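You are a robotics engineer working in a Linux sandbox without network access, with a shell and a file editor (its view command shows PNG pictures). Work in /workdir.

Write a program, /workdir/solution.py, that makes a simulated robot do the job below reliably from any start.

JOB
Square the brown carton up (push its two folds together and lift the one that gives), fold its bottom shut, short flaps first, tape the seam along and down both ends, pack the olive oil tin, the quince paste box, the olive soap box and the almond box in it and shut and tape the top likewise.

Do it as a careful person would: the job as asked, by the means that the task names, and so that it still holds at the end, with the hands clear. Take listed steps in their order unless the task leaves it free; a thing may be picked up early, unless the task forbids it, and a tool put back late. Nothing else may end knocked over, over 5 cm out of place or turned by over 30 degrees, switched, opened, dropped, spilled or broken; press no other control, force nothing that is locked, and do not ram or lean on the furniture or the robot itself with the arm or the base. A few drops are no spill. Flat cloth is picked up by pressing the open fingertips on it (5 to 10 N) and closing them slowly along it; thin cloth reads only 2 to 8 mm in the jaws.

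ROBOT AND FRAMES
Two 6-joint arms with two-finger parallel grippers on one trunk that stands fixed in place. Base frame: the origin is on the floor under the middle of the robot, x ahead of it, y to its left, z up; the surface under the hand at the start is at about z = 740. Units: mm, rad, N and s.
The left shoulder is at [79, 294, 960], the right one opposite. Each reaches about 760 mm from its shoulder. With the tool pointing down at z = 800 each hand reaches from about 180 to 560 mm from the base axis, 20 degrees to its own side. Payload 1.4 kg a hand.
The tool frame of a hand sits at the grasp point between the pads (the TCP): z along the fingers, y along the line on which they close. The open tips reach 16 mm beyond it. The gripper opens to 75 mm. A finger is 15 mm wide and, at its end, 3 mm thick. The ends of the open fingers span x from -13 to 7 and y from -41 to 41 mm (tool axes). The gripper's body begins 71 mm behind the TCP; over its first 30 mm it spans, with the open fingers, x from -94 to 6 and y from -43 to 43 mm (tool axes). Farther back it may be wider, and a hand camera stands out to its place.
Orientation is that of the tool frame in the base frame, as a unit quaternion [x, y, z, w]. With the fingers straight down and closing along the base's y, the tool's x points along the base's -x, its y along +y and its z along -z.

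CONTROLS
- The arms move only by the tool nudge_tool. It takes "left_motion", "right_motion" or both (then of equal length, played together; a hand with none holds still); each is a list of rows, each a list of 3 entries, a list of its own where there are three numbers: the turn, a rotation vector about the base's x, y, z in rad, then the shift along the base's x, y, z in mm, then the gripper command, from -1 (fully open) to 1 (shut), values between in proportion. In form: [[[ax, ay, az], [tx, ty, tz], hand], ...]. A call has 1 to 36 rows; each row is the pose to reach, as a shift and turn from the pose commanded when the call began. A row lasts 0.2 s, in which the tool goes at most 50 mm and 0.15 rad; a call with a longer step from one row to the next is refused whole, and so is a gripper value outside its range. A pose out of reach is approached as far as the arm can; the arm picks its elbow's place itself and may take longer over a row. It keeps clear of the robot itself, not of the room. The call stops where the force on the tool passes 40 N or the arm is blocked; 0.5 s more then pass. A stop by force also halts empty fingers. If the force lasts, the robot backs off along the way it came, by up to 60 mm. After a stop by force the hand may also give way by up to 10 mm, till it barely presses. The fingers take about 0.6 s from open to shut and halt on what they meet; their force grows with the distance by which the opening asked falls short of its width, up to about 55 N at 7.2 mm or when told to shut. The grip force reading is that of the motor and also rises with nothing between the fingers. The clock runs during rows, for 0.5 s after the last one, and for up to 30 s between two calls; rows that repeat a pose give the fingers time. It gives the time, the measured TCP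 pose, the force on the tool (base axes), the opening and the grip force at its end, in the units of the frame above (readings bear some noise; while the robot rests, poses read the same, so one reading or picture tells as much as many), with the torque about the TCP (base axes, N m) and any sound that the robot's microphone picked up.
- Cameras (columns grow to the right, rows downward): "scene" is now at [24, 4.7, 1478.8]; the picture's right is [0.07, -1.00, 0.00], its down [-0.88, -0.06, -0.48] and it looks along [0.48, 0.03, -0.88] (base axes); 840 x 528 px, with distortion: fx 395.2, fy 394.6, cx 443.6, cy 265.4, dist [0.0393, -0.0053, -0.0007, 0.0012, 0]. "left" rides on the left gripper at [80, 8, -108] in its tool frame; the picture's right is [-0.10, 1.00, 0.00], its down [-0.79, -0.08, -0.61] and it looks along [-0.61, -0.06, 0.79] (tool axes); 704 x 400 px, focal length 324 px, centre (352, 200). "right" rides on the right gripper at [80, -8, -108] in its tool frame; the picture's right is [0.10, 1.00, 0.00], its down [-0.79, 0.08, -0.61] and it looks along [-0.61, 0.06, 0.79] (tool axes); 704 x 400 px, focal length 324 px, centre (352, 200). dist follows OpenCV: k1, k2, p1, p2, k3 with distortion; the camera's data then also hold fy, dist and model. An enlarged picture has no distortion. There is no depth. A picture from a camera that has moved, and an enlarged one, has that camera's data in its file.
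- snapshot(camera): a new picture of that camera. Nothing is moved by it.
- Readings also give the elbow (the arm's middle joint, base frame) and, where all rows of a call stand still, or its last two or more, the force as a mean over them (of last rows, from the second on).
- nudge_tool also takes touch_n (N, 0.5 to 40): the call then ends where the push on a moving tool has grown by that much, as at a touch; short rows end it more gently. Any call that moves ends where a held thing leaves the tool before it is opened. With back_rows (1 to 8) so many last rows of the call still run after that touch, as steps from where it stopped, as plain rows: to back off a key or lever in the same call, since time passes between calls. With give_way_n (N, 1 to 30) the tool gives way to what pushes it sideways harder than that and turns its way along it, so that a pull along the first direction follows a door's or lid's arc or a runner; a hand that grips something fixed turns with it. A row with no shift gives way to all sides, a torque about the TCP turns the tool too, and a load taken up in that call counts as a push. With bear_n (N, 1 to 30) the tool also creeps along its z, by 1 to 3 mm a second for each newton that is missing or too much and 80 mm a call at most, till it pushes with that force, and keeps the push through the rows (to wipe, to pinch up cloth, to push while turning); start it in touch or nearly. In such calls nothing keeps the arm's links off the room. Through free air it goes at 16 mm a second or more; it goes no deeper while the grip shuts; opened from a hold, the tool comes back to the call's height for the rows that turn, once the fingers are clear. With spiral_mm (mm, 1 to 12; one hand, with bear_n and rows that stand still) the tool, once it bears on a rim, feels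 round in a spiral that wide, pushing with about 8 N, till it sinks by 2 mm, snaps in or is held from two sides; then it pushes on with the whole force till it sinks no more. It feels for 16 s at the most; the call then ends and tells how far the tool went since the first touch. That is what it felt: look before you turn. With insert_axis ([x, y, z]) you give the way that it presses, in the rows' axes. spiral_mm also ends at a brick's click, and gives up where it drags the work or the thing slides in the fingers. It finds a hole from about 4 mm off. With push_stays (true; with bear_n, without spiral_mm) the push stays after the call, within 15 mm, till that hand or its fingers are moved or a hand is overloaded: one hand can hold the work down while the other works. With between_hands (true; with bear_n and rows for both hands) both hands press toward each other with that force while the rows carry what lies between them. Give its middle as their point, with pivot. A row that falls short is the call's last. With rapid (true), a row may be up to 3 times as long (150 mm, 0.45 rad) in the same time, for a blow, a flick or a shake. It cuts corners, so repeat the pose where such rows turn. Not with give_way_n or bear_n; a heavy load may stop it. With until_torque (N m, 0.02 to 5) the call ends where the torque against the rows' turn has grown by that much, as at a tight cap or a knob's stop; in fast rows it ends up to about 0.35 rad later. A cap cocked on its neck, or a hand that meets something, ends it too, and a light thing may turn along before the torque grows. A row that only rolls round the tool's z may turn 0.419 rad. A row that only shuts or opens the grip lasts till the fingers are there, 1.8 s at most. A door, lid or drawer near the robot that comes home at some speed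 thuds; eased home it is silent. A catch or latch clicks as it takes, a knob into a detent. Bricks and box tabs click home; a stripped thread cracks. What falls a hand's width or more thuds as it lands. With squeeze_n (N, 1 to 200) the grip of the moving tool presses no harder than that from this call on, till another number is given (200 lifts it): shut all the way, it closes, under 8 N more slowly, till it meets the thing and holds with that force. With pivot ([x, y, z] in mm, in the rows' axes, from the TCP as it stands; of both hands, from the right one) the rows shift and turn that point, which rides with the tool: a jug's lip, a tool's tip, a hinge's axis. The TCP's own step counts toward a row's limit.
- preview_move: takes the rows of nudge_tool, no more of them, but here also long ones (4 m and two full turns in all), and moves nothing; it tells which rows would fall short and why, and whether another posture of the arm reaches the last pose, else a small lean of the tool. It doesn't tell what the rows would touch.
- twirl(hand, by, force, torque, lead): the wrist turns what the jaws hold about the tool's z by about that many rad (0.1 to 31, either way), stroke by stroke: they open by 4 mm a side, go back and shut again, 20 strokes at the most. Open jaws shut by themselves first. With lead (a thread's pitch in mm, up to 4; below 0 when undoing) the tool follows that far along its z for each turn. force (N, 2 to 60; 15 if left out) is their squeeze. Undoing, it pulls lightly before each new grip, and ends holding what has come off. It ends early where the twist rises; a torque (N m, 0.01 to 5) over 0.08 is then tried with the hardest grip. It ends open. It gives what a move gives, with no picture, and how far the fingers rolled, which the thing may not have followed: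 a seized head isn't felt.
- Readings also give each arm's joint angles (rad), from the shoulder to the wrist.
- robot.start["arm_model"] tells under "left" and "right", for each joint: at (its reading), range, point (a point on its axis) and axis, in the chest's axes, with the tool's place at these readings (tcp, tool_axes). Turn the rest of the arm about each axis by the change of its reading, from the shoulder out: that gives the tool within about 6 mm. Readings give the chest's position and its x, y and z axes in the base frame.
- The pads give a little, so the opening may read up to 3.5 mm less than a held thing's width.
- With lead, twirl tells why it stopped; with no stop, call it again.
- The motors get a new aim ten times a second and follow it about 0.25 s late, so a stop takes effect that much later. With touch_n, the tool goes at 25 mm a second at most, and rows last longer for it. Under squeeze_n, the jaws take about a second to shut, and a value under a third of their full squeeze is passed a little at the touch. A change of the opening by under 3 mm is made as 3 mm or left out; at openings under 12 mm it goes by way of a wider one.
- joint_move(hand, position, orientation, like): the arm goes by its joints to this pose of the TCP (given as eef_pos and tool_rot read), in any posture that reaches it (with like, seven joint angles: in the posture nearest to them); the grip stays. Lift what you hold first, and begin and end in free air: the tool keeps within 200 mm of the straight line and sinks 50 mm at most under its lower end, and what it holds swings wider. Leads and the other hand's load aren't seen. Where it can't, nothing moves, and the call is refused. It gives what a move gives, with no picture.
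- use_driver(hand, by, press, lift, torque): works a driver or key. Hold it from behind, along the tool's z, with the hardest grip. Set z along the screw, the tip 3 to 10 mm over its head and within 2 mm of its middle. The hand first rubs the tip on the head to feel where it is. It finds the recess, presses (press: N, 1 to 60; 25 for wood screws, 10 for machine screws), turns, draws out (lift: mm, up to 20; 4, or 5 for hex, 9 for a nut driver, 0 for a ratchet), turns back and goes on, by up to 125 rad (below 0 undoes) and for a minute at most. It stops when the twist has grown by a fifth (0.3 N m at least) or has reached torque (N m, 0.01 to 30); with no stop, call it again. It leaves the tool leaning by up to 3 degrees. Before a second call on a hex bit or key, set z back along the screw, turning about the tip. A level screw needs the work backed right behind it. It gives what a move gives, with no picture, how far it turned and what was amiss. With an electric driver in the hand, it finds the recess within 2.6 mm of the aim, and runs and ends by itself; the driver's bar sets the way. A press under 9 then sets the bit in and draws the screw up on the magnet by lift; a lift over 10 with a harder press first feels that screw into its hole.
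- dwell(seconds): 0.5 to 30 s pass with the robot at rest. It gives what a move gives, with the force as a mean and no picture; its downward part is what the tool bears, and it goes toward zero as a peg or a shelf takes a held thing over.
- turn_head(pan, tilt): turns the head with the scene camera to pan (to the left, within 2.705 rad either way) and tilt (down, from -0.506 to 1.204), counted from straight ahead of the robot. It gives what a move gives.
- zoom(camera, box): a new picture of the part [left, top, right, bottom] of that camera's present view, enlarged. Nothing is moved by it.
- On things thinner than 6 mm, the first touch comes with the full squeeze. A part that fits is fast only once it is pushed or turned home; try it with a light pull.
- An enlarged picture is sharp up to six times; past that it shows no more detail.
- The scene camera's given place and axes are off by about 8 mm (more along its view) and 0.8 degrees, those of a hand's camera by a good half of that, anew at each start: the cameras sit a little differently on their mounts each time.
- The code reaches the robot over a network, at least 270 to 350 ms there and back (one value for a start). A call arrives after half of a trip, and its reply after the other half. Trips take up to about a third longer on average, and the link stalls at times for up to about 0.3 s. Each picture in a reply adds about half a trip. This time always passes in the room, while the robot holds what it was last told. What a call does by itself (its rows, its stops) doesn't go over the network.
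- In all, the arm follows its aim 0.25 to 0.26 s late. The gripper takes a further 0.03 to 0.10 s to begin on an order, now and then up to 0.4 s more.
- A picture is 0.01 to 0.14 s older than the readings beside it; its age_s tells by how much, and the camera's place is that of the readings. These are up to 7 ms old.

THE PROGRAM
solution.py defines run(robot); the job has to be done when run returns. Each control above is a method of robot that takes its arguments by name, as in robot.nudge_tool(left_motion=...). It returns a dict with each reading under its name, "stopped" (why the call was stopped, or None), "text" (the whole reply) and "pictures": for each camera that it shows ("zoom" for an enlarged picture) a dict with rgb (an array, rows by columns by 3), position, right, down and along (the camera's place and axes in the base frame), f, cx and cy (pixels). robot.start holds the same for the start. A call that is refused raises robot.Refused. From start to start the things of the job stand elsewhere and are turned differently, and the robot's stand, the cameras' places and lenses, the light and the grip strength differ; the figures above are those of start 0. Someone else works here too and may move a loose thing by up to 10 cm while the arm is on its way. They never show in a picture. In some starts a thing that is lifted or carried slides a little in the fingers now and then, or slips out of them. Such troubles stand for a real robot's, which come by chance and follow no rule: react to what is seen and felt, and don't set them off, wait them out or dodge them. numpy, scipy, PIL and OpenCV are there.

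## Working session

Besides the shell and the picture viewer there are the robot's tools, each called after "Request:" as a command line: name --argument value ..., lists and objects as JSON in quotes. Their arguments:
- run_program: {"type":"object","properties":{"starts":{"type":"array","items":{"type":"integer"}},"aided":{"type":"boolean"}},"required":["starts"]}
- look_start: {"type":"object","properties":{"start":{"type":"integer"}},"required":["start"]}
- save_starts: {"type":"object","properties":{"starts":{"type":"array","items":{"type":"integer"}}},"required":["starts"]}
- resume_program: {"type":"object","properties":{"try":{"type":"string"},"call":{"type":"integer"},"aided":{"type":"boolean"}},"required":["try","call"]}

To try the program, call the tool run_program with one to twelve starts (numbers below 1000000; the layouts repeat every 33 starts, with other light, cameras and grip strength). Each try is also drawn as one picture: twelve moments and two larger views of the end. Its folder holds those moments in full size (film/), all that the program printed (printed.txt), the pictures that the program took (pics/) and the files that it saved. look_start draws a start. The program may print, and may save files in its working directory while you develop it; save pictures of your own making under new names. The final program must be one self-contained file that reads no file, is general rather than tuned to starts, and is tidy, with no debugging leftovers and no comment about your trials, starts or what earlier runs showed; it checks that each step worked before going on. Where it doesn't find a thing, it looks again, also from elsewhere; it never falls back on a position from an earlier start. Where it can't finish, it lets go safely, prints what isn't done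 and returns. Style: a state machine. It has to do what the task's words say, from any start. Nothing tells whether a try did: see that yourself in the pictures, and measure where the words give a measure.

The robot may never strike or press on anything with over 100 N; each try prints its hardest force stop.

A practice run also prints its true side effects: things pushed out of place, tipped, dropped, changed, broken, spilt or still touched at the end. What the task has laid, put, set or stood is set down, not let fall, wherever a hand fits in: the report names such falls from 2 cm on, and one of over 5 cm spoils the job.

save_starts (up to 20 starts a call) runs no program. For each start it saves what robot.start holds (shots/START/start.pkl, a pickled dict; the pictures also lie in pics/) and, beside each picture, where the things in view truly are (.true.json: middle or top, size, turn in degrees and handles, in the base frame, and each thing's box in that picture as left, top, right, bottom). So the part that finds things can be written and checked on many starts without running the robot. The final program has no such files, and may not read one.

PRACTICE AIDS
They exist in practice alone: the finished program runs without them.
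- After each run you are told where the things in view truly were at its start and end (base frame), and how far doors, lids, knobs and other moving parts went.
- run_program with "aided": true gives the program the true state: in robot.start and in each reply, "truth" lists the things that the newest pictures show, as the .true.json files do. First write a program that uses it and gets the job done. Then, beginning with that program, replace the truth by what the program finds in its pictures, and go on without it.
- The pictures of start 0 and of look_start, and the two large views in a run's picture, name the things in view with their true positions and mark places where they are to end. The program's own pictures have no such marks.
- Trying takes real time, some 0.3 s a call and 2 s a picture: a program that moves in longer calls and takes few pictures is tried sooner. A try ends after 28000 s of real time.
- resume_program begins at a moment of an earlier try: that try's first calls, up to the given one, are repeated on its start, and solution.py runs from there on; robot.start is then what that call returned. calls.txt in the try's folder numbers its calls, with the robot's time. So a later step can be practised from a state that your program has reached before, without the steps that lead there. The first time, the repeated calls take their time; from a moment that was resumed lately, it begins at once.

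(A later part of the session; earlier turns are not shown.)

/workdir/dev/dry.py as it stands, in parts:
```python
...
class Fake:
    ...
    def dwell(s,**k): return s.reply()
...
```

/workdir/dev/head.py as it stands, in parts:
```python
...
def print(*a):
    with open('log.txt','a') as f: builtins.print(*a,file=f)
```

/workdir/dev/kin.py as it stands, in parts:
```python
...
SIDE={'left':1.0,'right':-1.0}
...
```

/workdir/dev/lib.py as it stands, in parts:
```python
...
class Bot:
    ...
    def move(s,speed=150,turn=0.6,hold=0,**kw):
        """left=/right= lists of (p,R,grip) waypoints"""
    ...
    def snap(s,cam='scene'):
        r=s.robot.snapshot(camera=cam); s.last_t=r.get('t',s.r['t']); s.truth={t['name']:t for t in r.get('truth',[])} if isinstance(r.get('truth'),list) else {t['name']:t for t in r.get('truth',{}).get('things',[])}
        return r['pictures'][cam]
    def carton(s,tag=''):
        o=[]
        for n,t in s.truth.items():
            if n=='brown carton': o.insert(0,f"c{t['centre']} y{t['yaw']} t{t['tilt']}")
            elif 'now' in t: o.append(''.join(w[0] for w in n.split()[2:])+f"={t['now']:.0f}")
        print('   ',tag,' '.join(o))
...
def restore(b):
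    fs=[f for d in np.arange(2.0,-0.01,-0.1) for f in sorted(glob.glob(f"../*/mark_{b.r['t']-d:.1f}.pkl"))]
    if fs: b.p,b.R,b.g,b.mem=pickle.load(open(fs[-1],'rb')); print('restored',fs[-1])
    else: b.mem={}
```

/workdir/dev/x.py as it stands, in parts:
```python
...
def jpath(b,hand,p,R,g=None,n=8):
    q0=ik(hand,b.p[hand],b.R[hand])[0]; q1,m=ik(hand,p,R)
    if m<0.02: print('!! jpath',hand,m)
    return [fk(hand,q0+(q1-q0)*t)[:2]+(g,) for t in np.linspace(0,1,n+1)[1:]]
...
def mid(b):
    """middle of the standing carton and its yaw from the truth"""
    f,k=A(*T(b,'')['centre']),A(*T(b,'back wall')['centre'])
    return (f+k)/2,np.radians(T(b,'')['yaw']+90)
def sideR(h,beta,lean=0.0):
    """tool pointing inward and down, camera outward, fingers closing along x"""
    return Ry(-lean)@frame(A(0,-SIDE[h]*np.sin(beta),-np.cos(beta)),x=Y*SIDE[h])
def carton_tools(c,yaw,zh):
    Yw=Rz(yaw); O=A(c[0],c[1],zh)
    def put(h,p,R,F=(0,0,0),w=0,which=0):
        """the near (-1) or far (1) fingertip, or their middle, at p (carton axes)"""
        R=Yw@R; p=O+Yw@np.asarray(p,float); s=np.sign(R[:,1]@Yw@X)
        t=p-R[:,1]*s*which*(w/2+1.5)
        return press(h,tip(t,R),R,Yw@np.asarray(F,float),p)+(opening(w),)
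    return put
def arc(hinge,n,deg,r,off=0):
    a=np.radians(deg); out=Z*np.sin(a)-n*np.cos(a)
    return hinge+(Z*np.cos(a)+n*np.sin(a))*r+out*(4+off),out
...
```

```bash
cd /workdir; ls; ls runs | tail -5; cat dev/head.py dev/lib.py
```

```text
__pycache__
cm
dev
lg
m.png
mk.sh
montage.py
pics
pm
runs
shots
solution.py
start0
035_start24
036_start24
037_start24
038_start24
039_start24
import json, os, time
def proj(p,X):
    d=np.array(X,float)-np.array(p['position'])
    z=d@np.array(p['along'])
    return p['cx']+p['f']*(d@np.array(p['right']))/z, p['cy']+p['f']*(d@np.array(p['down']))/z
def zoomat(robot,cam,p,X,w):
    u,v=proj(p,X)
    H,W=p['rgb'].shape[:2]
    h=w*H/W
    u=min(max(u,w/2),W-w/2); v=min(max(v,h/2),H-h/2)
    return robot.zoom(camera=cam,box=[int(u-w/2),int(v-h/2),int(u+w/2),int(v+h/2)])
def quat(R): return [float(v) for v in Ro.from_matrix(R).as_quat()]
def jm(robot,hand,p,R):
    print('jm',hand,p,ik(hand,p,R))
    return robot.joint_move(hand=hand,position=[float(v) for v in p],orientation=quat(R))
def camrot(hand):
    s=SIDE[hand]
    a=np.array([-0.61,-0.06*s,0.79]);a/=np.linalg.norm(a)
    r=np.array([-0.10*s,1.0,0.0]);r-=a*(r@a);r/=np.linalg.norm(r)
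    return np.array([r,np.cross(a,r),a]).T, np.array([80,8*s,-108.])
def viewpose(hand,eye,target,zmin=830):
    """tool pose with the camera at eye looking at target (target in upper part of the picture)"""
    C,t=camrot(hand)
    eye=np.array(eye,float);a=np.array(target,float)-eye;a/=np.linalg.norm(a)
    best=None
    for roll in np.arange(0,6.28,0.1):
      for off in [0.15,0.3]:
        F=frame(a,x=[0.3,0.2,0.9])@Rz(roll)@Rx(-off)
        R=F@C.T;p=eye-R@t
        q,m=ik(hand,p,R)
        if q is None: continue
        pts=[p+R@v for v in ([0,41,16],[0,-41,16],[-94,43,-71],[-94,-43,-71],[100,0,-110],[-80,0,-200])]
        if min(v[2] for v in pts)<zmin: continue
        if best is None or m>best[0]: best=(m,p,R)
    return best
import builtins
def print(*a):
    with open('log.txt','a') as f: builtins.print(*a,file=f)
np.set_printoptions(suppress=True,precision=1,linewidth=170)
TABLE=740.0
OPEN,SHUT=-1.0,1.0
def A(*v): return np.array(v,float)
def unit(v): v=np.asarray(v,float); return v/np.linalg.norm(v)
def rot(axis,a): return Ro.from_rotvec(unit(axis)*a).as_matrix()
def rvec(R): return Ro.from_matrix(R).as_rotvec()
def opening(mm): return float(np.clip(1-2*mm/75.0,-1,1))
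class Bot:
    def __init__(s,robot):
        s.robot=robot; s.r=robot.start; s.p={}; s.R={}; s.g={}
        for h in SIDE:
            s.sync(h); s.g[h]=opening(s.r[h+'_grip_width'])
            if s.r[h+'_grip_force']>5: s.g[h]=SHUT
    def pos(s,h): return A(*s.r[h+'_eef_pos'])
    def ori(s,h): return Ro.from_quat(s.r[h+'_tool_rot']).as_matrix()
    def force(s,h): return A(*s.r.get(h+'_mean force',s.r[h+'_contact_force']))
    def width(s,h): return s.r[h+'_grip_width']
    def joints(s,h): return np.delete(s.r[h+'_joint angles'],2)
    def sync(s,h): s.p[h]=s.pos(h); s.R[h]=s.ori(h)
    def jump(s,h,p,R):
        s.r=s.robot.joint_move(hand=h,position=[float(v) for v in p],orientation=quat(R))
        s.p[h]=A(*p); s.R[h]=R
        if s.r['stopped']: s.sync(h); print('jump stopped',s.r['stopped'])
    def move(s,speed=150,turn=0.6,hold=0,**kw):
        """left=/right= lists of (p,R,grip) waypoints"""
        paths={h:kw.pop(h) for h in SIDE if h in kw}
        paths={h:([w] if isinstance(w,tuple) else w) for h,w in paths.items()}
        cur={h:(s.p[h],s.R[h],s.g[h]) for h in paths}; rows={h:[] for h in paths}
        for k in range(max(len(w) for w in paths.values())):
            nxt={};n=1
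            for h,w in paths.items():
                t=tuple(w[min(k,len(w)-1)])+(None,None)
                nxt[h]=tuple(cur[h][i] if t[i] is None else t[i] for i in range(3))
                n=max(n,np.linalg.norm(nxt[h][0]-cur[h][0])/min(speed*0.2,49),np.linalg.norm(rvec(nxt[h][1]@cur[h][1].T))/min(turn*0.2,0.147))
            n=int(np.ceil(n-1e-6))
            for h in paths:
                v=rvec(nxt[h][1]@cur[h][1].T)
                for i in range(1,n+1):
                    rows[h].append((cur[h][0]+(nxt[h][0]-cur[h][0])*i/n,Ro.from_rotvec(v*i/n).as_matrix()@cur[h][1],nxt[h][2]))
            cur=nxt
        for h in rows: rows[h]+=[rows[h][-1]]*hold
        for h in rows:
            m=min(ik(h,w[0],w[1])[1] for w in rows[h])
            if m<0.02: print('!! reach',h,round(m,2),rows[h][-1][0])
        n=len(next(iter(rows.values())))
        for i in range(0,n,36):
            args={h+'_motion':[[rvec(R@s.R[h].T).tolist(),(p-s.p[h]).tolist(),float(g)] for p,R,g in w[i:i+36]] for h,w in rows.items()}
            s.r=s.robot.nudge_tool(**args,**kw)
            for h,w in rows.items(): s.p[h],s.R[h],s.g[h]=w[i:i+36][-1]
            extra=[l for l in s.r['text'].split('\n') if not l.startswith(('stops so','t:','left_','right_','chest','head pan','left joints','right joints'))]
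            if extra: print('  >>',[e[:60] if 'reach' not in e else e for e in extra])
            if 'out of reach' in s.r['text']: raise SystemExit('reach')
            if s.r['stopped']:
                for h in rows: s.sync(h)
                return s.r['stopped']
    def show(s,tag,*hs):
        for h in hs or SIDE:
            print(f"{tag} t{s.r['t']:.0f} {h[0]} p{s.pos(h)} e{s.pos(h)-s.p[h]} a{np.degrees(rvec(s.ori(h)@s.R[h].T))} F{s.force(h)} w{s.width(h)}")
    def snap(s,cam='scene'):
        r=s.robot.snapshot(camera=cam); s.last_t=r.get('t',s.r['t']); s.truth={t['name']:t for t in r.get('truth',[])} if isinstance(r.get('truth'),list) else {t['name']:t for t in r.get('truth',{}).get('things',[])}
        return r['pictures'][cam]
    def carton(s,tag=''):
        o=[]
        for n,t in s.truth.items():
            if n=='brown carton': o.insert(0,f"c{t['centre']} y{t['yaw']} t{t['tilt']}")
            elif 'now' in t: o.append(''.join(w[0] for w in n.split()[2:])+f"={t['now']:.0f}")
        print('   ',tag,' '.join(o))
def tip(p,R,d=16): return np.asarray(p,float)-R[:,2]*d
def jac(hand,q):
    p,R,_=fk(hand,q); J=np.zeros((6,6))
    for i in range(6):
        d=np.zeros(6); d[i]=1e-5
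        p2,R2,_=fk(hand,q+d); J[:3,i]=(p2-p)/1e-2; J[3:,i]=rvec(R2@R.T)/1e-5
    return J
def lagrec(b):
    with open('lag.jsonl','a') as f:
        for h in SIDE:
            q=ik(h,b.p[h],b.R[h])[0]
            if q is not None: f.write(json.dumps([h,q.tolist(),b.joints(h).tolist(),b.force(h).tolist(),b.r[h+'_torque']])+'\n')
STIFF=np.array([80,80,80,10,10,10.])
def press(hand,p,R,F,at=None):
    """commanded pose that makes the tool at (p,R) push with F at the point `at` (default: the fingertips)"""
    q,m=ik(hand,p,R)
    assert q is not None,(hand,p,R)
    arm=(R[:,2]*14 if at is None else np.asarray(at)-p)/1000
    F=np.asarray(F,float)
    return fk(hand,q+jac(hand,q).T@np.r_[F,np.cross(arm,F)]/STIFF)[:2]
import pickle, glob
class Counted:
    """dev only: counts calls and stores the commanded pose so that a resumed try knows it"""
    def __init__(s,robot): s._r=robot; s.start=robot.start; s.Refused=robot.Refused
    def __getattr__(s,n): return getattr(s._r,n)
def mark(b,tag):
    print('MARK',tag,'t',b.last_t)
    pickle.dump((b.p,b.R,b.g,getattr(b,'mem',{})),open(f'mark_{b.last_t:.1f}.pkl','wb'))
def restore(b):
    fs=[f for d in np.arange(2.0,-0.01,-0.1) for f in sorted(glob.glob(f"../*/mark_{b.r['t']-d:.1f}.pkl"))]
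    if fs: b.p,b.R,b.g,b.mem=pickle.load(open(fs[-1],'rb')); print('restored',fs[-1])
    else: b.mem={}
```

```bash
cd /workdir; cat dev/x.py; cat dev/g.py; cat dev/e2.py; cat dev/kin.py
```

```text
Z=A(0,0,1);X=A(1,0,0);Y=A(0,1,0)
def T(b,n): return b.truth['brown carton'+(' '+n if n else '')]
def clampR(hand,pitch,beta=1.0,Yw=np.eye(3)):
    n=A(0,-SIDE[hand],0); d=A(np.cos(pitch),0,-np.sin(pitch))
    return Yw@frame(n*np.sin(beta)+d*np.cos(beta),x=n)
def jpath(b,hand,p,R,g=None,n=8):
    q0=ik(hand,b.p[hand],b.R[hand])[0]; q1,m=ik(hand,p,R)
    if m<0.02: print('!! jpath',hand,m)
    return [fk(hand,q0+(q1-q0)*t)[:2]+(g,) for t in np.linspace(0,1,n+1)[1:]]
def square(b,overs=(142,)):
    tl,tr,F=0.7,0.0,24
    b.snap(); c=A(*T(b,'')['centre']); a=np.radians(T(b,'')['yaw']); u=A(np.cos(a),np.sin(a),0)
    Yw=Rz(a+np.pi/2)
    RL=Yw@Rx(-tl)@DOWN; RR=Yw@Rx(tr)@DOWN
    pl=c-u*125; pr=c+u*275; pl[2]=pr[2]=770
    b.move(left=[(tip(pl,RL)+Z*50,RL,SHUT),(tip(pl,RL),)],right=[(tip(pr,RR)+Z*50,RR,SHUT),(tip(pr,RR),)],hold=1)
    for h in SIDE:
        b.move(**{h:(b.p[h]-[0,0,45],)},speed=20,touch_n=5); b.show('touch',h)
    L0,R0=b.p['left']+u*14,b.p['right']-u*14
    b.move(left=press('left',L0,RL,u*3+[0,0,-3]),right=press('right',R0,RR,-u*3+[0,0,-1]),speed=40,hold=1)
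    b.move(left=press('left',L0,RL,u*F+[0,0,-3]),right=press('right',R0,RR,-u*F),speed=60,hold=1); b.show('push')
    b.move(right=press('right',R0+[0,0,35],RR,-u*F+[0,0,2]),speed=30,hold=1); b.show('lift')
    b.snap(); b.carton()
    c=A(*T(b,'')['centre']); H=c+u*110+[0,0,2]
    def at(deg,k=1,off=0):
        th=np.radians(deg); R=Yw@Rx(-np.interp(deg,[60,120],[0,0.5]))@Ry(-np.interp(deg,[30,100],[0,0.55]))@DOWN
        e=u*np.cos(th)+Z*np.sin(th); t=-u*np.sin(th)+Z*np.cos(th)
        p=H+e*152+R[:,2]*np.interp(deg,[20,90],[10,16])-R[:,1]*(8+off)
        F=-e*np.interp(deg,[20,50,90,115,140],[10,5,3,5,3])+t*np.interp(deg,[90,115],[1.5,2.5])
        return press('right',tip(p,R),R,F*k)
    RL2=Yw@Rx(-1.1)@DOWN; Lt=L0+RL[:,2]*16
    b.move(left=press('left',L0,RL,u*10+[0,0,-3]),right=at(22),speed=60)
    b.move(left=press('left',L0,RL,u*5+[0,0,-3]),right=[at(d) for d in (30,40,50)],speed=60)
    b.move(left=press('left',tip(Lt,RL2),RL2,u*2+[0,0,-3]),right=[at(d) for d in (60,70,80,90)],speed=80)
    b.move(right=[at(d) for d in (100,110,122)],speed=80)
    b.move(left=[(b.p['left']-u*20+Z*15,),(b.p['left']-u*170+Z*80,)])
    b.move(right=[at(d) for d in np.linspace(122,overs[0],5)],speed=60,hold=2); b.snap(); b.carton('over'); b.show('over','right')
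    b.move(right=[at(d,0) for d in np.linspace(overs[0],70,7)[1:]]+[at(70,0,30)],speed=80,hold=2); b.snap(); b.carton('free')
def turn(b,c,yaw,z1,F=6):
    """c: middle of the walls; lifts and turns near side up; z1: height of middle afterwards"""
    Yw=Rz(yaw); p0,p1=np.radians(25),np.radians(115)
    def pose(h,pitch,cc,gap,F):
        R=clampR(h,pitch,1.0,Yw); n=Yw@A(0,-SIDE[h],0)
        return press(h,tip(cc-n*(113+gap),R,17),R,n*F)+(OPEN,)
    b.move(**{h:jpath(b,h,*pose(h,p0,c+Z*60,50,0)) for h in SIDE})
    b.move(**{h:pose(h,p0,c,15,0) for h in SIDE},hold=1); b.show('beside'); b.snap(); b.carton()
    b.move(**{h:pose(h,p0,c,0,F) for h in SIDE},speed=40,hold=1); b.show('clamp'); b.snap(); b.carton()
    up=A(c[0],c[1],TABLE+165)
    b.move(**{h:[pose(h,p0,up,0,F)]+[pose(h,p,up,0,F) for p in np.linspace(p0,p1,7)[1:4]] for h in SIDE},speed=80,turn=0.4); b.snap(); b.carton('mid')
    b.move(**{h:[pose(h,p,up,0,F) for p in np.linspace(p0,p1,7)[4:]] for h in SIDE},speed=80,turn=0.4,hold=1); b.show('turned'); b.snap(); b.carton('turned')
    dn=A(c[0],c[1],z1)
    b.move(**{h:pose(h,p1,dn,0,F) for h in SIDE},speed=40,hold=1); b.show('down'); b.snap(); b.carton('down')
    b.move(**{h:[pose(h,p1,dn,0,0),pose(h,p1,dn,40,0)] for h in SIDE},speed=60,hold=1); b.snap(); b.carton('free')
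def Rp(p): return Ry(-(np.pi/2-np.radians(p)))@DOWN
def stand(b,c,yaw,cf,sq=8):
    """c: middle of the lying sleeve; cf: middle (x,y) of the standing one"""
    Yw=Rz(yaw); c=A(c[0],c[1],TABLE)
    def near(h,back,up): 
        R=Yw@Rp(20); return tip(c+Yw@A(-92-back,111.5*SIDE[h],64+up),R),R
    b.move(**{h:jpath(b,h,*near(h,42,110),opening(45)) for h in SIDE})
    b.move(**{h:[near(h,40,10),near(h,0,0)] for h in SIDE},speed=100,hold=1); b.show('at')
    b.move(**{h:(None,None,SHUT) for h in SIDE},hold=3,squeeze_n=sq); b.show('shut'); b.snap(); b.carton('shut')
    P0=c+Yw@A(120,0,0); P1=A(cf[0]-77,cf[1],TABLE)
    def pose(h,rho,pitch,lift=0):
        t=min(rho/55,1); W=Rz(yaw*(1-t)); R=W@Rp(pitch)
        g=P0+(P1-P0)*t+W@Ry(np.radians(rho))@A(-215,111.5*SIDE[h],68)+Z*lift
        return tip(g,R),R
    b.move(**{h:[pose(h,r,20+r,np.interp(r,[0,10,45,55],[5,15,15,-2])) for r in np.linspace(0,55,8)] for h in SIDE},speed=100,turn=0.4,hold=1); b.show('55'); b.snap(); b.carton('55')
    for h in SIDE:
        b.move(**{h:[(None,None,opening(20))]*3+[pose(h,55,38,-2),(None,None,SHUT)]},hold=4); b.show('regrip',h)
    b.snap(); b.carton('regripped')
    b.move(**{h:[pose(h,r,r-17,-2) for r in np.linspace(55,90,5)] for h in SIDE},speed=80,hold=1); b.show('90'); b.snap(); b.carton('90')
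    b.move(**{h:(None,None,opening(45)) for h in SIDE},hold=3,squeeze_n=200)
    b.move(**{h:(b.p[h]+[-15,0,50],Rp(65)) for h in SIDE},speed=80,hold=1); b.snap(); b.carton('free')
def finger(h,t,least=0.0,margin=0.2):
    """the most upright tool that reaches t with its tips"""
    d=A(t[0]-60,t[1]-300*SIDE[h],0); d=unit(d)
    for tilt in np.arange(least,1.2,0.05):
        R=rot(np.cross(d,Z),tilt)@Rz(np.arctan2(d[1],d[0]))@DOWN
        if ik(h,tip(t,R),R)[1]>margin: break
    return tip(t,R),R
def drag(b,c,yaw,c1,yaw1,F=5):
    def pts(t):
        m=c+(c1-c)*t; a=yaw+(yaw1-yaw)*t; u=A(np.cos(a),np.sin(a),0)
        return {'left':m-u*60,'right':m+u*180}
    def pose(h,t,z,F):
        q=pts(t)[h]; p,R=finger(h,A(q[0],q[1],z),0.3); return press(h,p,R,-Z*F)+(SHUT,)
    b.move(**{h:jpath(b,h,*pose(h,0,830,0)) for h in SIDE})
    b.move(**{h:pose(h,0,750,F) for h in SIDE},speed=80,hold=1); b.show('on')
    b.move(**{h:[pose(h,t,750,F) for t in np.linspace(0,1,6)[1:]] for h in SIDE},speed=80,hold=1); b.show('dragged')
    b.move(**{h:pose(h,1,850,0) for h in SIDE},speed=100); b.snap(); b.carton('dragged')
def park(b,name,to):
    t=b.truth[name]; c=A(*t['centre']); a=(t['yaw']+90)%180-90; R=Rz(np.radians(a))@DOWN
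    b.move(left=[(c+Z*100,R,OPEN),(c+Z*10,)],hold=1)
    b.move(left=(None,None,SHUT),hold=4,squeeze_n=20)
    d=A(to[0],to[1],c[2])
    b.move(left=[(c+Z*65,),(d+Z*65,),(d+Z*8,)],hold=1)
    b.move(left=(None,None,OPEN),hold=3,squeeze_n=200); b.move(left=(b.p['left']+Z*100,))
def mid(b):
    """middle of the standing carton and its yaw from the truth"""
    f,k=A(*T(b,'')['centre']),A(*T(b,'back wall')['centre'])
    return (f+k)/2,np.radians(T(b,'')['yaw']+90)
def sideR(h,beta,lean=0.0):
    """tool pointing inward and down, camera outward, fingers closing along x"""
    return Ry(-lean)@frame(A(0,-SIDE[h]*np.sin(beta),-np.cos(beta)),x=Y*SIDE[h])
def carton_tools(c,yaw,zh):
    Yw=Rz(yaw); O=A(c[0],c[1],zh)
    def put(h,p,R,F=(0,0,0),w=0,which=0):
        """the near (-1) or far (1) fingertip, or their middle, at p (carton axes)"""
        R=Yw@R; p=O+Yw@np.asarray(p,float); s=np.sign(R[:,1]@Yw@X)
        t=p-R[:,1]*s*which*(w/2+1.5)
        return press(h,tip(t,R),R,Yw@np.asarray(F,float),p)+(opening(w),)
    return put
def arc(hinge,n,deg,r,off=0):
    a=np.radians(deg); out=Z*np.sin(a)-n*np.cos(a)
    return hinge+(Z*np.cos(a)+n*np.sin(a))*r+out*(4+off),out
def shorts(b,c,yaw,zh,over=130):
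    put=carton_tools(c,yaw,zh)
    def pose(h,deg,F=0,off=0,r=58):
        n=-Y*SIDE[h]; p,out=arc(-n*112-Z*3.5,n,deg,r,off)
        return put(h,p,sideR(h,np.interp(deg,[0,45,90,135],[0.9,0.75,0.55,0.45]),np.interp(deg,[0,90],[0.35,0.12])),-out*F)
    b.move(**{h:[(b.p[h]+[0,SIDE[h]*50,10],)] for h in SIDE})
    b.move(**{h:jpath(b,h,*pose(h,0,0,30)) for h in SIDE},hold=1)
    b.move(**{h:[pose(h,d,np.interp(d,[0,40],[2,4])) for d in np.linspace(0,over,10)] for h in SIDE},speed=80,hold=12); b.snap(); b.carton('over')
    b.move(**{h:[pose(h,d) for d in np.linspace(over,90,4)]+[pose(h,90,0,50,20)] for h in SIDE},speed=100,hold=1); b.snap(); b.carton('free')
def crease(b,c,yaw,zh):
    put=carton_tools(c,yaw,zh); B=0.88
    def fork(h,x,z,lean,w,F=0,back=0,which=-1,y=80):
        R=sideR(h,B,lean); return put(h,A(x,y*SIDE[h],z)-R[:,2]*back,R,-Z*F,w,which)
    b.move(**{h:[fork(h,45,5,0.3,75,0,75)] for h in SIDE},hold=1)
    b.move(**{h:[fork(h,45,5,0.3,75)]+[fork(h,np.interp(t,[0,0.25],[50,63]),np.interp(t,[0.5,1],[-10,-4]),np.interp(t,[0,0.6,1],[0.3,0.85,1.2]),np.interp(t,[0,0.25,0.75],[75,62,10]),2) for t in np.linspace(0,1,16)] for h in SIDE},speed=80,hold=2); b.snap(); b.carton('pinch'); b.show('pinch')
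def longs(b,c,yaw,zh,ys=78):
    put=carton_tools(c,yaw,zh); B=0.88
    def grip(h,deg,r,beta,w,F=0,back=0):
        R=sideR(h,beta,np.radians(deg+2)); p,out=arc(A(77,ys*SIDE[h],0),-X,deg,r,-4); return put(h,p-R[:,2]*back,R,-Z*F,w)
    b.move(right=grip('right',59,10,B,0),hold=3,squeeze_n=12)
    b.move(left=[grip('left',59,10,B,18),grip('left',59,20,1.25,18),grip('left',59,46,1.25,18)],speed=60)
    b.move(left=(None,None,SHUT),hold=4,squeeze_n=12); b.snap(); b.carton('shallow'); b.show('shallow')
    b.move(right=[grip('right',59,12,B,24)]*2+[grip('right',56,20,1.1,30,0,10),grip('right',56,25,1.1,36,0,80)],speed=80,squeeze_n=200); b.snap(); b.carton('out')
    b.move(left=[grip('left',d,46,1.25,0,F) for d,F in ((62,3),(67,4),(72,5))],speed=60,hold=1); b.snap(); b.carton('72'); b.show('72','left')
    def far(deg,lean,w,F=0,beta=B):
        p,out=arc(A(77,ys,0),-X,deg,46); return put('left',p,sideR('left',beta,lean),-Z*F,w,1)
    b.move(left=[far(np.interp(t,[0,0.5,1],[72,74,90]),np.interp(t,[0,0.5,1],[1.25,0.4,-0.12]),np.interp(t,[0,0.45],[8,46]),np.interp(t,[0,0.5,1],[6,7,11]),np.interp(t,[0.3,0.8],[1.25,B])) for t in np.linspace(0,1,15)],speed=80,hold=1,squeeze_n=200); b.snap(); b.carton('far'); b.show('far','left')
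    b.move(left=[far(90,-0.12,w,11) for w in np.linspace(40,0,6)])
    def near(deg,F=0,off=0,y=ys-60,r=54):
        p,out=arc(A(-77,y,0),X,deg,r,off); return put('right',p,sideR('right',B,np.interp(deg,[0,90],[0.7,0.25])),-out*F)
    b.move(right=[near(0,0,35,-170),near(0,0,25)],speed=140)
    b.move(right=[near(d,np.interp(d,[0,40],[2,4])) for d in np.linspace(0,45,4)],speed=80,hold=1); b.snap(); b.carton('45')
    b.move(right=[near(d,np.interp(d,[45,90],[4,8])) for d in np.linspace(45,90,4)],speed=80,hold=1); b.snap(); b.carton('90'); b.show('90')
    hold=put('left',A(0,ys,4),sideR('left',B),-Z*14,60)
    b.move(left=[far(90,-0.12,w,11) for w in np.linspace(10,60,6)]+[hold],speed=80,hold=1)
    b.move(right=[near(90,0,15),near(90,0,70,-150)],speed=100,hold=1); b.snap(); b.carton('held'); b.show('held','left')
TAU=np.radians(15); GH=188.
GP=A(GH,38,3); GR=frame([-np.sin(TAU),0,np.cos(TAU)],y=[0,-1,0])
def gunR(psi,al):
    t=A(np.cos(psi),np.sin(psi),0); al=np.radians(al); h=t*np.cos(al)+Z*np.sin(al); m=-t*np.sin(al)+Z*np.cos(al)
    return np.array([h,m,np.cross(h,m)]).T
def lying(yaw):
    h=-A(np.cos(yaw),np.sin(yaw),0); m=A(-np.sin(yaw),np.cos(yaw),0)
    return np.array([h,m,np.cross(h,m)]).T
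def load(hand,p,R,loads):
    """commanded pose for the tool at (p,R) pushing with forces at points"""
    q,m=ik(hand,p,R); assert q is not None,(hand,p,R)
    w=sum(np.r_[np.asarray(F,float),np.cross((np.asarray(at)-p)/1000,F)] for F,at in loads)
    return fk(hand,q+jac(hand,q).T@w/STIFF)[:2]
GW=3.0
def gunpose(roller,G,F=(0,0,0),w=1):
    return load('right',roller+G@GP,G@GR,[(F,roller),(Z*GW*w,roller+G@A(130,45,0))])
def roller_now(b):
    G=b.ori('right')@GR.T; return b.pos('right')-G@GP,G
def gshow(b,tag):
    r,G=roller_now(b); print(f"{tag} t{b.r['t']:.0f} roller{r} al{np.degrees(np.arctan2(G[2,0],G[2,1])):.1f} k{G[:,2]*100} F{b.force('right')} T{A(*b.r['right_torque'])*10} w{b.width('right')}")
def gun_pick(b,c,yaw):
    L=lying(yaw); roller=A(c[0],c[1],769)-L@A(141,51,0); p=roller+L@GP
    for d in np.arange(0,0.6,0.02):
        R=Rz(d)@L@GR
        if min(ik('right',p+Z*z,R)[1] for z in (0,100))>0.05: break
    print('misalign',d,ik('right',p,R))
    b.move(right=jpath(b,'right',p+Z*100,R,OPEN,10),turn=0.73)
    b.move(right=(p,),speed=100,hold=1); b.show('at','right'); b.snap('right')
    b.move(right=(None,None,SHUT),hold=4,squeeze_n=200); b.show('shut','right'); b.snap('right')
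    b.move(right=(p+Z*150,),speed=100,hold=2); b.show('up','right'); gshow(b,'up'); b.snap(); b.snap('right')
    b.mem['gun']=(p,R)
def run(robot):
    b=Bot(robot); restore(b)
    c,yaw=A(448.5,-44),-0.035
    longs(b,c,yaw,916.5); mark(b,'shut')
import numpy as np
from scipy.spatial.transform import Rotation as Ro
SIDE={'left':1.0,'right':-1.0}
LO=np.array([-2.583,-1.536,0.035,-1.536,0.035,-2.059]); HI=np.array([3.019,2.059,3.054,1.536,3.107,2.059])
L1=264.0; L2=np.hypot(245,60); BEND=np.arctan2(60,245); L3=74.0
def Rz(a): c,s=np.cos(a),np.sin(a); return np.array([[c,-s,0],[s,c,0],[0,0,1.]])
def Ry(a): c,s=np.cos(a),np.sin(a); return np.array([[c,0,s],[0,1.,0],[-s,0,c]])
def Rx(a): c,s=np.cos(a),np.sin(a); return np.array([[1.,0,0],[0,c,-s],[0,s,c]])
def fk(hand,q):
    """q: six joints. returns tcp,R,points (shoulder, elbow, wrist pitch, wrist centre)"""
    sg=-SIDE[hand]
    A=Rz(sg*q[0]); S=np.array([60,300*SIDE[hand],960.])+A@[20,0,0]
    E=S+A@Ry(q[1])@[0,0,L1]
    W4=E+A@Ry(q[1]+q[2]-BEND)@[0,0,L2]
    B=A@Ry(q[1]+q[2]+q[3])
    W=W4+B@[0,0,L3]
    R=B@Rx(sg*(q[4]-np.pi/2))@Rz(sg*q[5])
    return W+R@[44,0,166.3],R,[S,E,W4,W]
def ik(hand,p,R):
    """returns q, margin (rad; <0 out of range)"""
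    sg=-SIDE[hand]
    W=np.asarray(p,float)-R@[44,0,166.3]
    d=W-[60,300*SIDE[hand],960.]
    psi=np.arctan2(d[1],d[0])
    M=Rz(-psi)@R
    z=M[:,2]
    phi=np.arctan2(z[0],z[2])
    if phi<-1.0: phi+=2*np.pi
    yaw=-np.arcsin(np.clip(z[1],-1,1))
    N=Rx(-yaw)@Ry(-phi)@M
    roll=np.arctan2(N[1,0],N[0,0])
    r=np.hypot(d[0],d[1])-20-L3*np.sin(phi); h=d[2]-L3*np.cos(phi)
    D=np.hypot(r,h)
    c=(D*D-L1*L1-L2*L2)/(2*L1*L2)
    if c>1: return None,-(D-L1-L2)/100-0.01
    g=np.arccos(max(c,-1))
    q2=np.arctan2(r,h)-np.arctan2(L2*np.sin(g),L1+L2*np.cos(g))
    q3=g+BEND
    q=np.array([sg*psi,q2,q3,phi-q2-q3,sg*yaw+np.pi/2,sg*roll])
    return q,min(np.min(q-LO),np.min(HI-q),g)
def frame(z,y=None,x=None):
    z=np.array(z,float);z/=np.linalg.norm(z)
    if y is not None:
        y=np.array(y,float);y=y-z*(y@z);y/=np.linalg.norm(y);x=np.cross(y,z)
    else:
        x=np.array(x,float);x=x-z*(x@z);x/=np.linalg.norm(x);y=np.cross(z,x)
    return np.array([x,y,z]).T
DOWN=frame([0,0,-1],[0,1,0])
if __name__=='__main__':
    import pickle
    np.set_printoptions(suppress=True,precision=3,linewidth=150)
    for i in [0,1,15]:
        s=pickle.load(open(f'shots/{i}/start.pkl','rb'))
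        for h in ['left','right']:
            m=s['arm_model'][h]
            q=np.delete(m['at'],2)
            p,R,_=fk(h,q)
            print(p-np.array(m['tcp'])-[0,0,960],np.abs(R.T-m['tool_axes']).max(),ik(h,p,R)[0]-q)
            # random check against product of exponentials
            q=LO+(HI-LO)*np.random.rand(6)
            Rr=np.eye(3);t=np.zeros(3)
            for pp,a,q0,qi in zip(m['point'],m['axis'],m['at'],np.insert(q,2,0)):
                Ri=Ro.from_rotvec(np.array(a)*(qi-q0)).as_matrix(); t=Rr@(pp-Ri@pp)+t;Rr=Rr@Ri
            p,R,_=fk(h,q)
            print('  ',p-(Rr@m['tcp']+t)-[0,0,960],np.abs(R-Rr@np.array(m['tool_axes']).T).max())
    print(ik('right',[150,-100,1050],DOWN))
```

Request:
resume_program --try "039_start24" --call 54 --aided true

```text
start 24: the program ran to its end; ended at 172 s after 19 calls; force stops 0; side effects: produce carton back bottom is still touched; produce carton left bottom is still touched; picture: runs/040_start24/film.png
truly, at the start (base frame, mm): brown carton middle [476.0, -173.0, 742.0], turned -91.0 degrees; olive oil tin middle [433.0, 90.0, 759.0], turned -55.0 degrees; brown carton inside top [431.0, -172.0, 818.0], turned -91.0 degrees; quince paste box middle [453.0, 250.0, 756.0], turned -12.0 degrees; olive soap box middle [578.0, 66.0, 755.0], turned 79.0 degrees; almond box middle [581.0, 227.0, 759.0], turned -165.0 degrees; brown carton left bottom flap middle [391.0, -136.0, 748.0], turned to 0.0 degrees (shut 90.0, open 0.0); brown carton front bottom flap middle [387.0, -171.0, 742.0], turned to 0.0 degrees (shut 90.0, open 0.0); brown carton left wall middle [476.0, -137.0, 748.0], turned to 2.0 degrees (shut 90.0, open 0.0); brown carton back bottom flap middle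 [385.0, -321.0, 751.0], turned to 0.0 degrees (shut 90.0, open 0.0); brown carton back wall middle [474.0, -322.0, 751.0], turned to 178.0 degrees (shut 90.0, open 0.0); brown carton left top flap middle [561.0, -138.0, 748.0], turned to 0.0 degrees (shut 90.0, open 0.0); brown carton front top flap middle [565.0, -174.0, 742.0], turned to 0.0 degrees (shut 90.0, open 0.0); brown carton back top flap middle [563.0, -323.0, 751.0], turned to 0.0 degrees (shut 90.0, open 0.0); green tape gun middle [520.0, -512.0, 769.0], turned 15.0 degrees
truly, at the end (base frame, mm): brown carton middle [289.0, -28.0, 865.0], turned -85.0 degrees; olive oil tin middle [346.0, 324.0, 759.0], turned -56.0 degrees; brown carton inside top [364.0, -21.0, 911.0], turned -85.0 degrees; quince paste box middle [453.0, 250.0, 756.0], turned -12.0 degrees; olive soap box middle [601.0, 222.0, 755.0], turned 41.0 degrees; almond box middle [595.0, 291.0, 759.0], turned -165.0 degrees; brown carton back bottom flap middle [441.0, -21.0, 956.0], turned to -0.5 degrees (shut 90.0, open 0.0); brown carton left bottom flap middle [357.0, 49.0, 919.0], turned to 79.9 degrees (shut 90.0, open 0.0); brown carton back wall middle [442.0, -22.0, 868.0], turned to 92.8 degrees (shut 90.0, open 0.0); brown carton left wall middle [356.0, 86.0, 865.0], turned to 87.2 degrees (shut 90.0, open 0.0); brown carton right bottom flap middle [373.0, -100.0, 926.0], turned to 72.0 degrees (shut 90.0, open 0.0); brown carton right wall middle [375.0, -137.0, 868.0], turned to 87.2 degrees (shut 90.0, open 0.0); brown carton back top flap middle [447.0, -23.0, 779.0], turned to -5.5 degrees (shut 90.0, open 0.0); brown carton left top flap middle [357.0, 85.0, 780.0], turned to 0.0 degrees (shut 90.0, open 0.0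); brown carton front bottom flap middle [286.0, -27.0, 954.0], turned to -2.0 degrees (shut 90.0, open 0.0); brown carton right top flap middle [376.0, -138.0, 783.0], turned to 0.1 degrees (shut 90.0, open 0.0)
truly, parts that move: brown carton left bottom flap turns from 90 (shut) to 0 (open) degrees: 0 at the start, 0 to 92 on the way, 79.9 at the end; brown carton front bottom flap turns from 90 (shut) to 0 (open) degrees: 0 at the start, -2 to 11.4 on the way, -2 at the end; brown carton left wall turns from 90 (shut) to 0 (open) degrees: 2 at the start, 2 to 89.4 on the way, 87.2 at the end; brown carton back bottom flap turns from 90 (shut) to 0 (open) degrees: 0 at the start, -0.5 to 63.4 on the way, -0.5 at the end; brown carton back wall turns from 90 (shut) to 0 (open) degrees: 178 at the start, 90.6 to 178 on the way, 92.8 at the end; brown carton left top flap turns from 90 (shut) to 0 (open) degrees: 0 at the start, 0 to 0 on the way, 0 at the end; brown carton front top flap turns from 90 (shut) to 0 (open) degrees: 0 at the start, -14.4 to 3.3 on the way, -14.4 at the end; brown carton back top flap turns from 90 (shut) to 0 (open) degrees: 0 at the start, -5.5 to 9.5 on the way, -5.5 at the end
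```

```bash
cd /workdir; ./lg; ./cm 8 4 280 50 560 290 1.2
```

```text
/workdir/runs/040_start24
restored ../039_start24/mark_134.0.pkl
  >> ['stopped in row 2 (left hand): the held thing left the tool; ']
    shallow c[373.0, -38.0, 872.0] y-90.0 t88 lbf=87 rbf=90 lw=89 rw=89 bbf=57 bw=91 rtf=0 ltf=0 fbf=0 btf=0
shallow t141 l p[495.1  48.1 957.3] e[10.2  0.1 14.7] a[-2.5  0.6  1.4] F[ 2.   0.  -1.1] w3.6
shallow t141 r p[ 509.6 -133.6  937.5] e[-0.3  2.1  5. ] a[ 1.  -0.4  0.6] F[-0.3 -0.4  0.8] w3.3
    out c[363.0, -47.0, 866.0] y-91.0 t84 lbf=85 rw=87 lw=87 rbf=89 bbf=51 bw=93 fbf=0 rtf=0 ltf=0 btf=0 ftf=0
    72 c[370.0, -46.0, 867.0] y-89.0 t85 lbf=87 lw=87 rw=87 rbf=89 bbf=63 bw=93 ltf=0 fbf=0 rtf=0 btf=0 ftf=3
72 t147 l p[485.3  46.5 948.6] e[16.1 -6.3 57.5] a[-5.2 -6.4  0.1] F[ 1.  -0.6  4.2] w3.3
    far c[333.0, -49.0, 866.0] y-78.0 t90 lbf=89 lw=88 bbf=21 rw=88 rbf=88 bw=92 ltf=0 fbf=0 btf=0 rtf=0
far t153 l p[449.3  64.1 926.7] e[10.2 -6.2 43.3] a[-1.7 -5.7  1.4] F[-4.3  1.6  1.1] w44.9
    45 c[375.0, -23.0, 867.0] y-86.0 t90 fbf=3 lbf=79 bbf=1 lw=88 rbf=72 bw=92 rw=88 ftf=1 ltf=0 btf=6
    90 c[390.0, -22.0, 866.0] y-85.0 t90 fbf=11 lbf=79 bbf=3 lw=89 rbf=72 bw=91 rw=89 ftf=-10 ltf=0 btf=10 rtf=0
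90 t165 l p[531.3  75.7 930.2] e[61.7  7.7 50.7] a[ -1.4 -16.5   4.5] F[ 2.1  2.2 -1.5] w2.6
90 t165 r p[391.2 -39.4 938.7] e[-5.1 20.1 52.6] a[ 6.  -3.3  3.1] F[-14.3  -3.2  19.4] w0.0
    held c[289.0, -28.0, 865.0] y-85.0 t89 bbf=-0 lbf=80 bw=93 lw=87 rbf=72 rw=87 btf=-6 ltf=0 fbf=-2 rtf=0
held t172 l p[460.2  67.7 929.6] e[ 35.6 -11.1  61.3] a[ -4.7 -10.5   2.2] F[4.3 0.6 7. ] w59.7
MARK shut t 171.6
```

View /workdir/m.png

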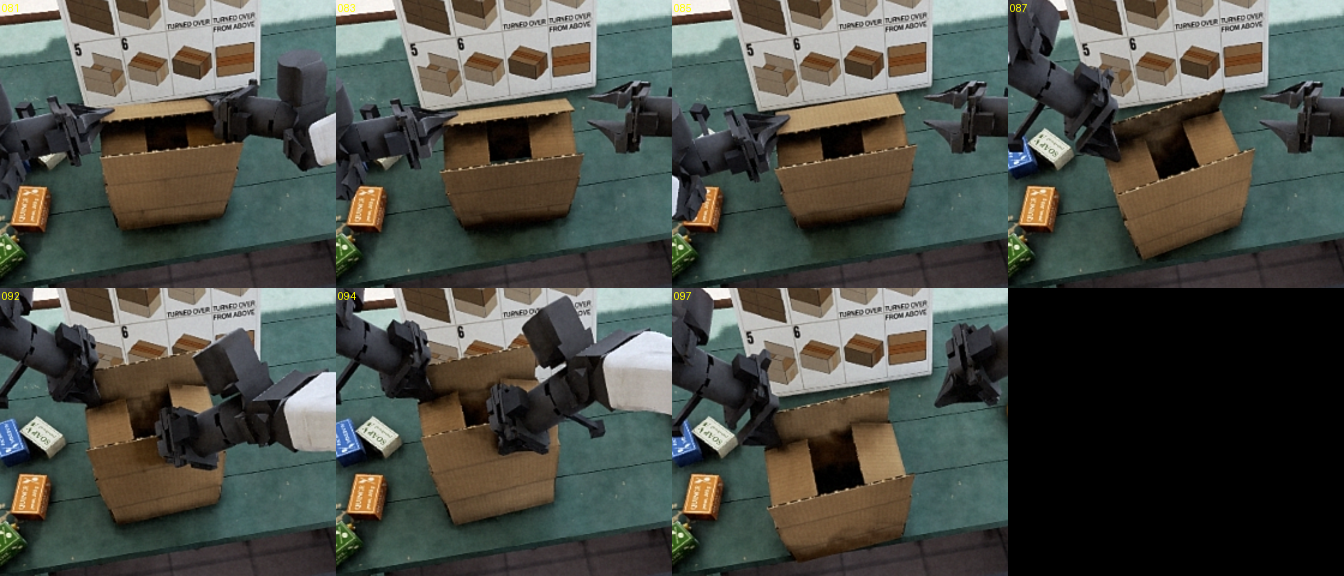

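```bash
cd /workdir; cat mk.sh; cat > dev/e2.py <<'EOF'
def run(robot):
    b=Bot(robot); restore(b)
    b.snap(); c,yaw=mid(b); zh=916.5; print(c,yaw)
    put=carton_tools(c,yaw,zh)
    def pose(h,deg,F=0,off=0,r=58):
        n=-Y*SIDE[h]; p,out=arc(-n*112-Z*3.5,n,deg,r,off)
        return put(h,p,sideR(h,np.interp(deg,[0,45,90,135],[0.9,0.75,0.55,0.45]),np.interp(deg,[0,90],[0.35,0.12])),-out*F)
    b.move(**{h:[(b.p[h]+[0,SIDE[h]*50,10],)] for h in SIDE})
    b.move(**{h:jpath(b,h,*pose(h,0,0,30)) for h in SIDE},hold=1)
    over=125
    for i,wait in enumerate((0,0,0,30,90)):
        b.move(**{h:[pose(h,d,np.interp(d,[0,40],[2,4])) for d in np.linspace(0 if i==0 else 50,over,10)] for h in SIDE},speed=80,hold=1); b.snap(); b.carton('over')
        for k in range(wait//30): b.r=robot.dwell(seconds=30)
        if wait: b.snap(); b.carton('held %d'%wait)
        b.move(**{h:[pose(h,d) for d in np.linspace(over,50,5)] for h in SIDE},speed=200,hold=0); b.snap(); b.carton('free')
        b.r=robot.dwell(seconds=5); b.snap(); b.carton('free+5')
    b.r=robot.dwell(seconds=25); b.snap(); b.carton('free+30')
EOF
./mk.sh head lib x g e2
```

```text
#!/bin/bash
# usage: mk.sh parts...   builds solution.py for experiments
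cd /workdir
( sed '/^if __name__/,$d' dev/kin.py; for f in "$@"; do cat dev/$f.py; done ) > solution.py
python3 -m py_compile solution.py
```

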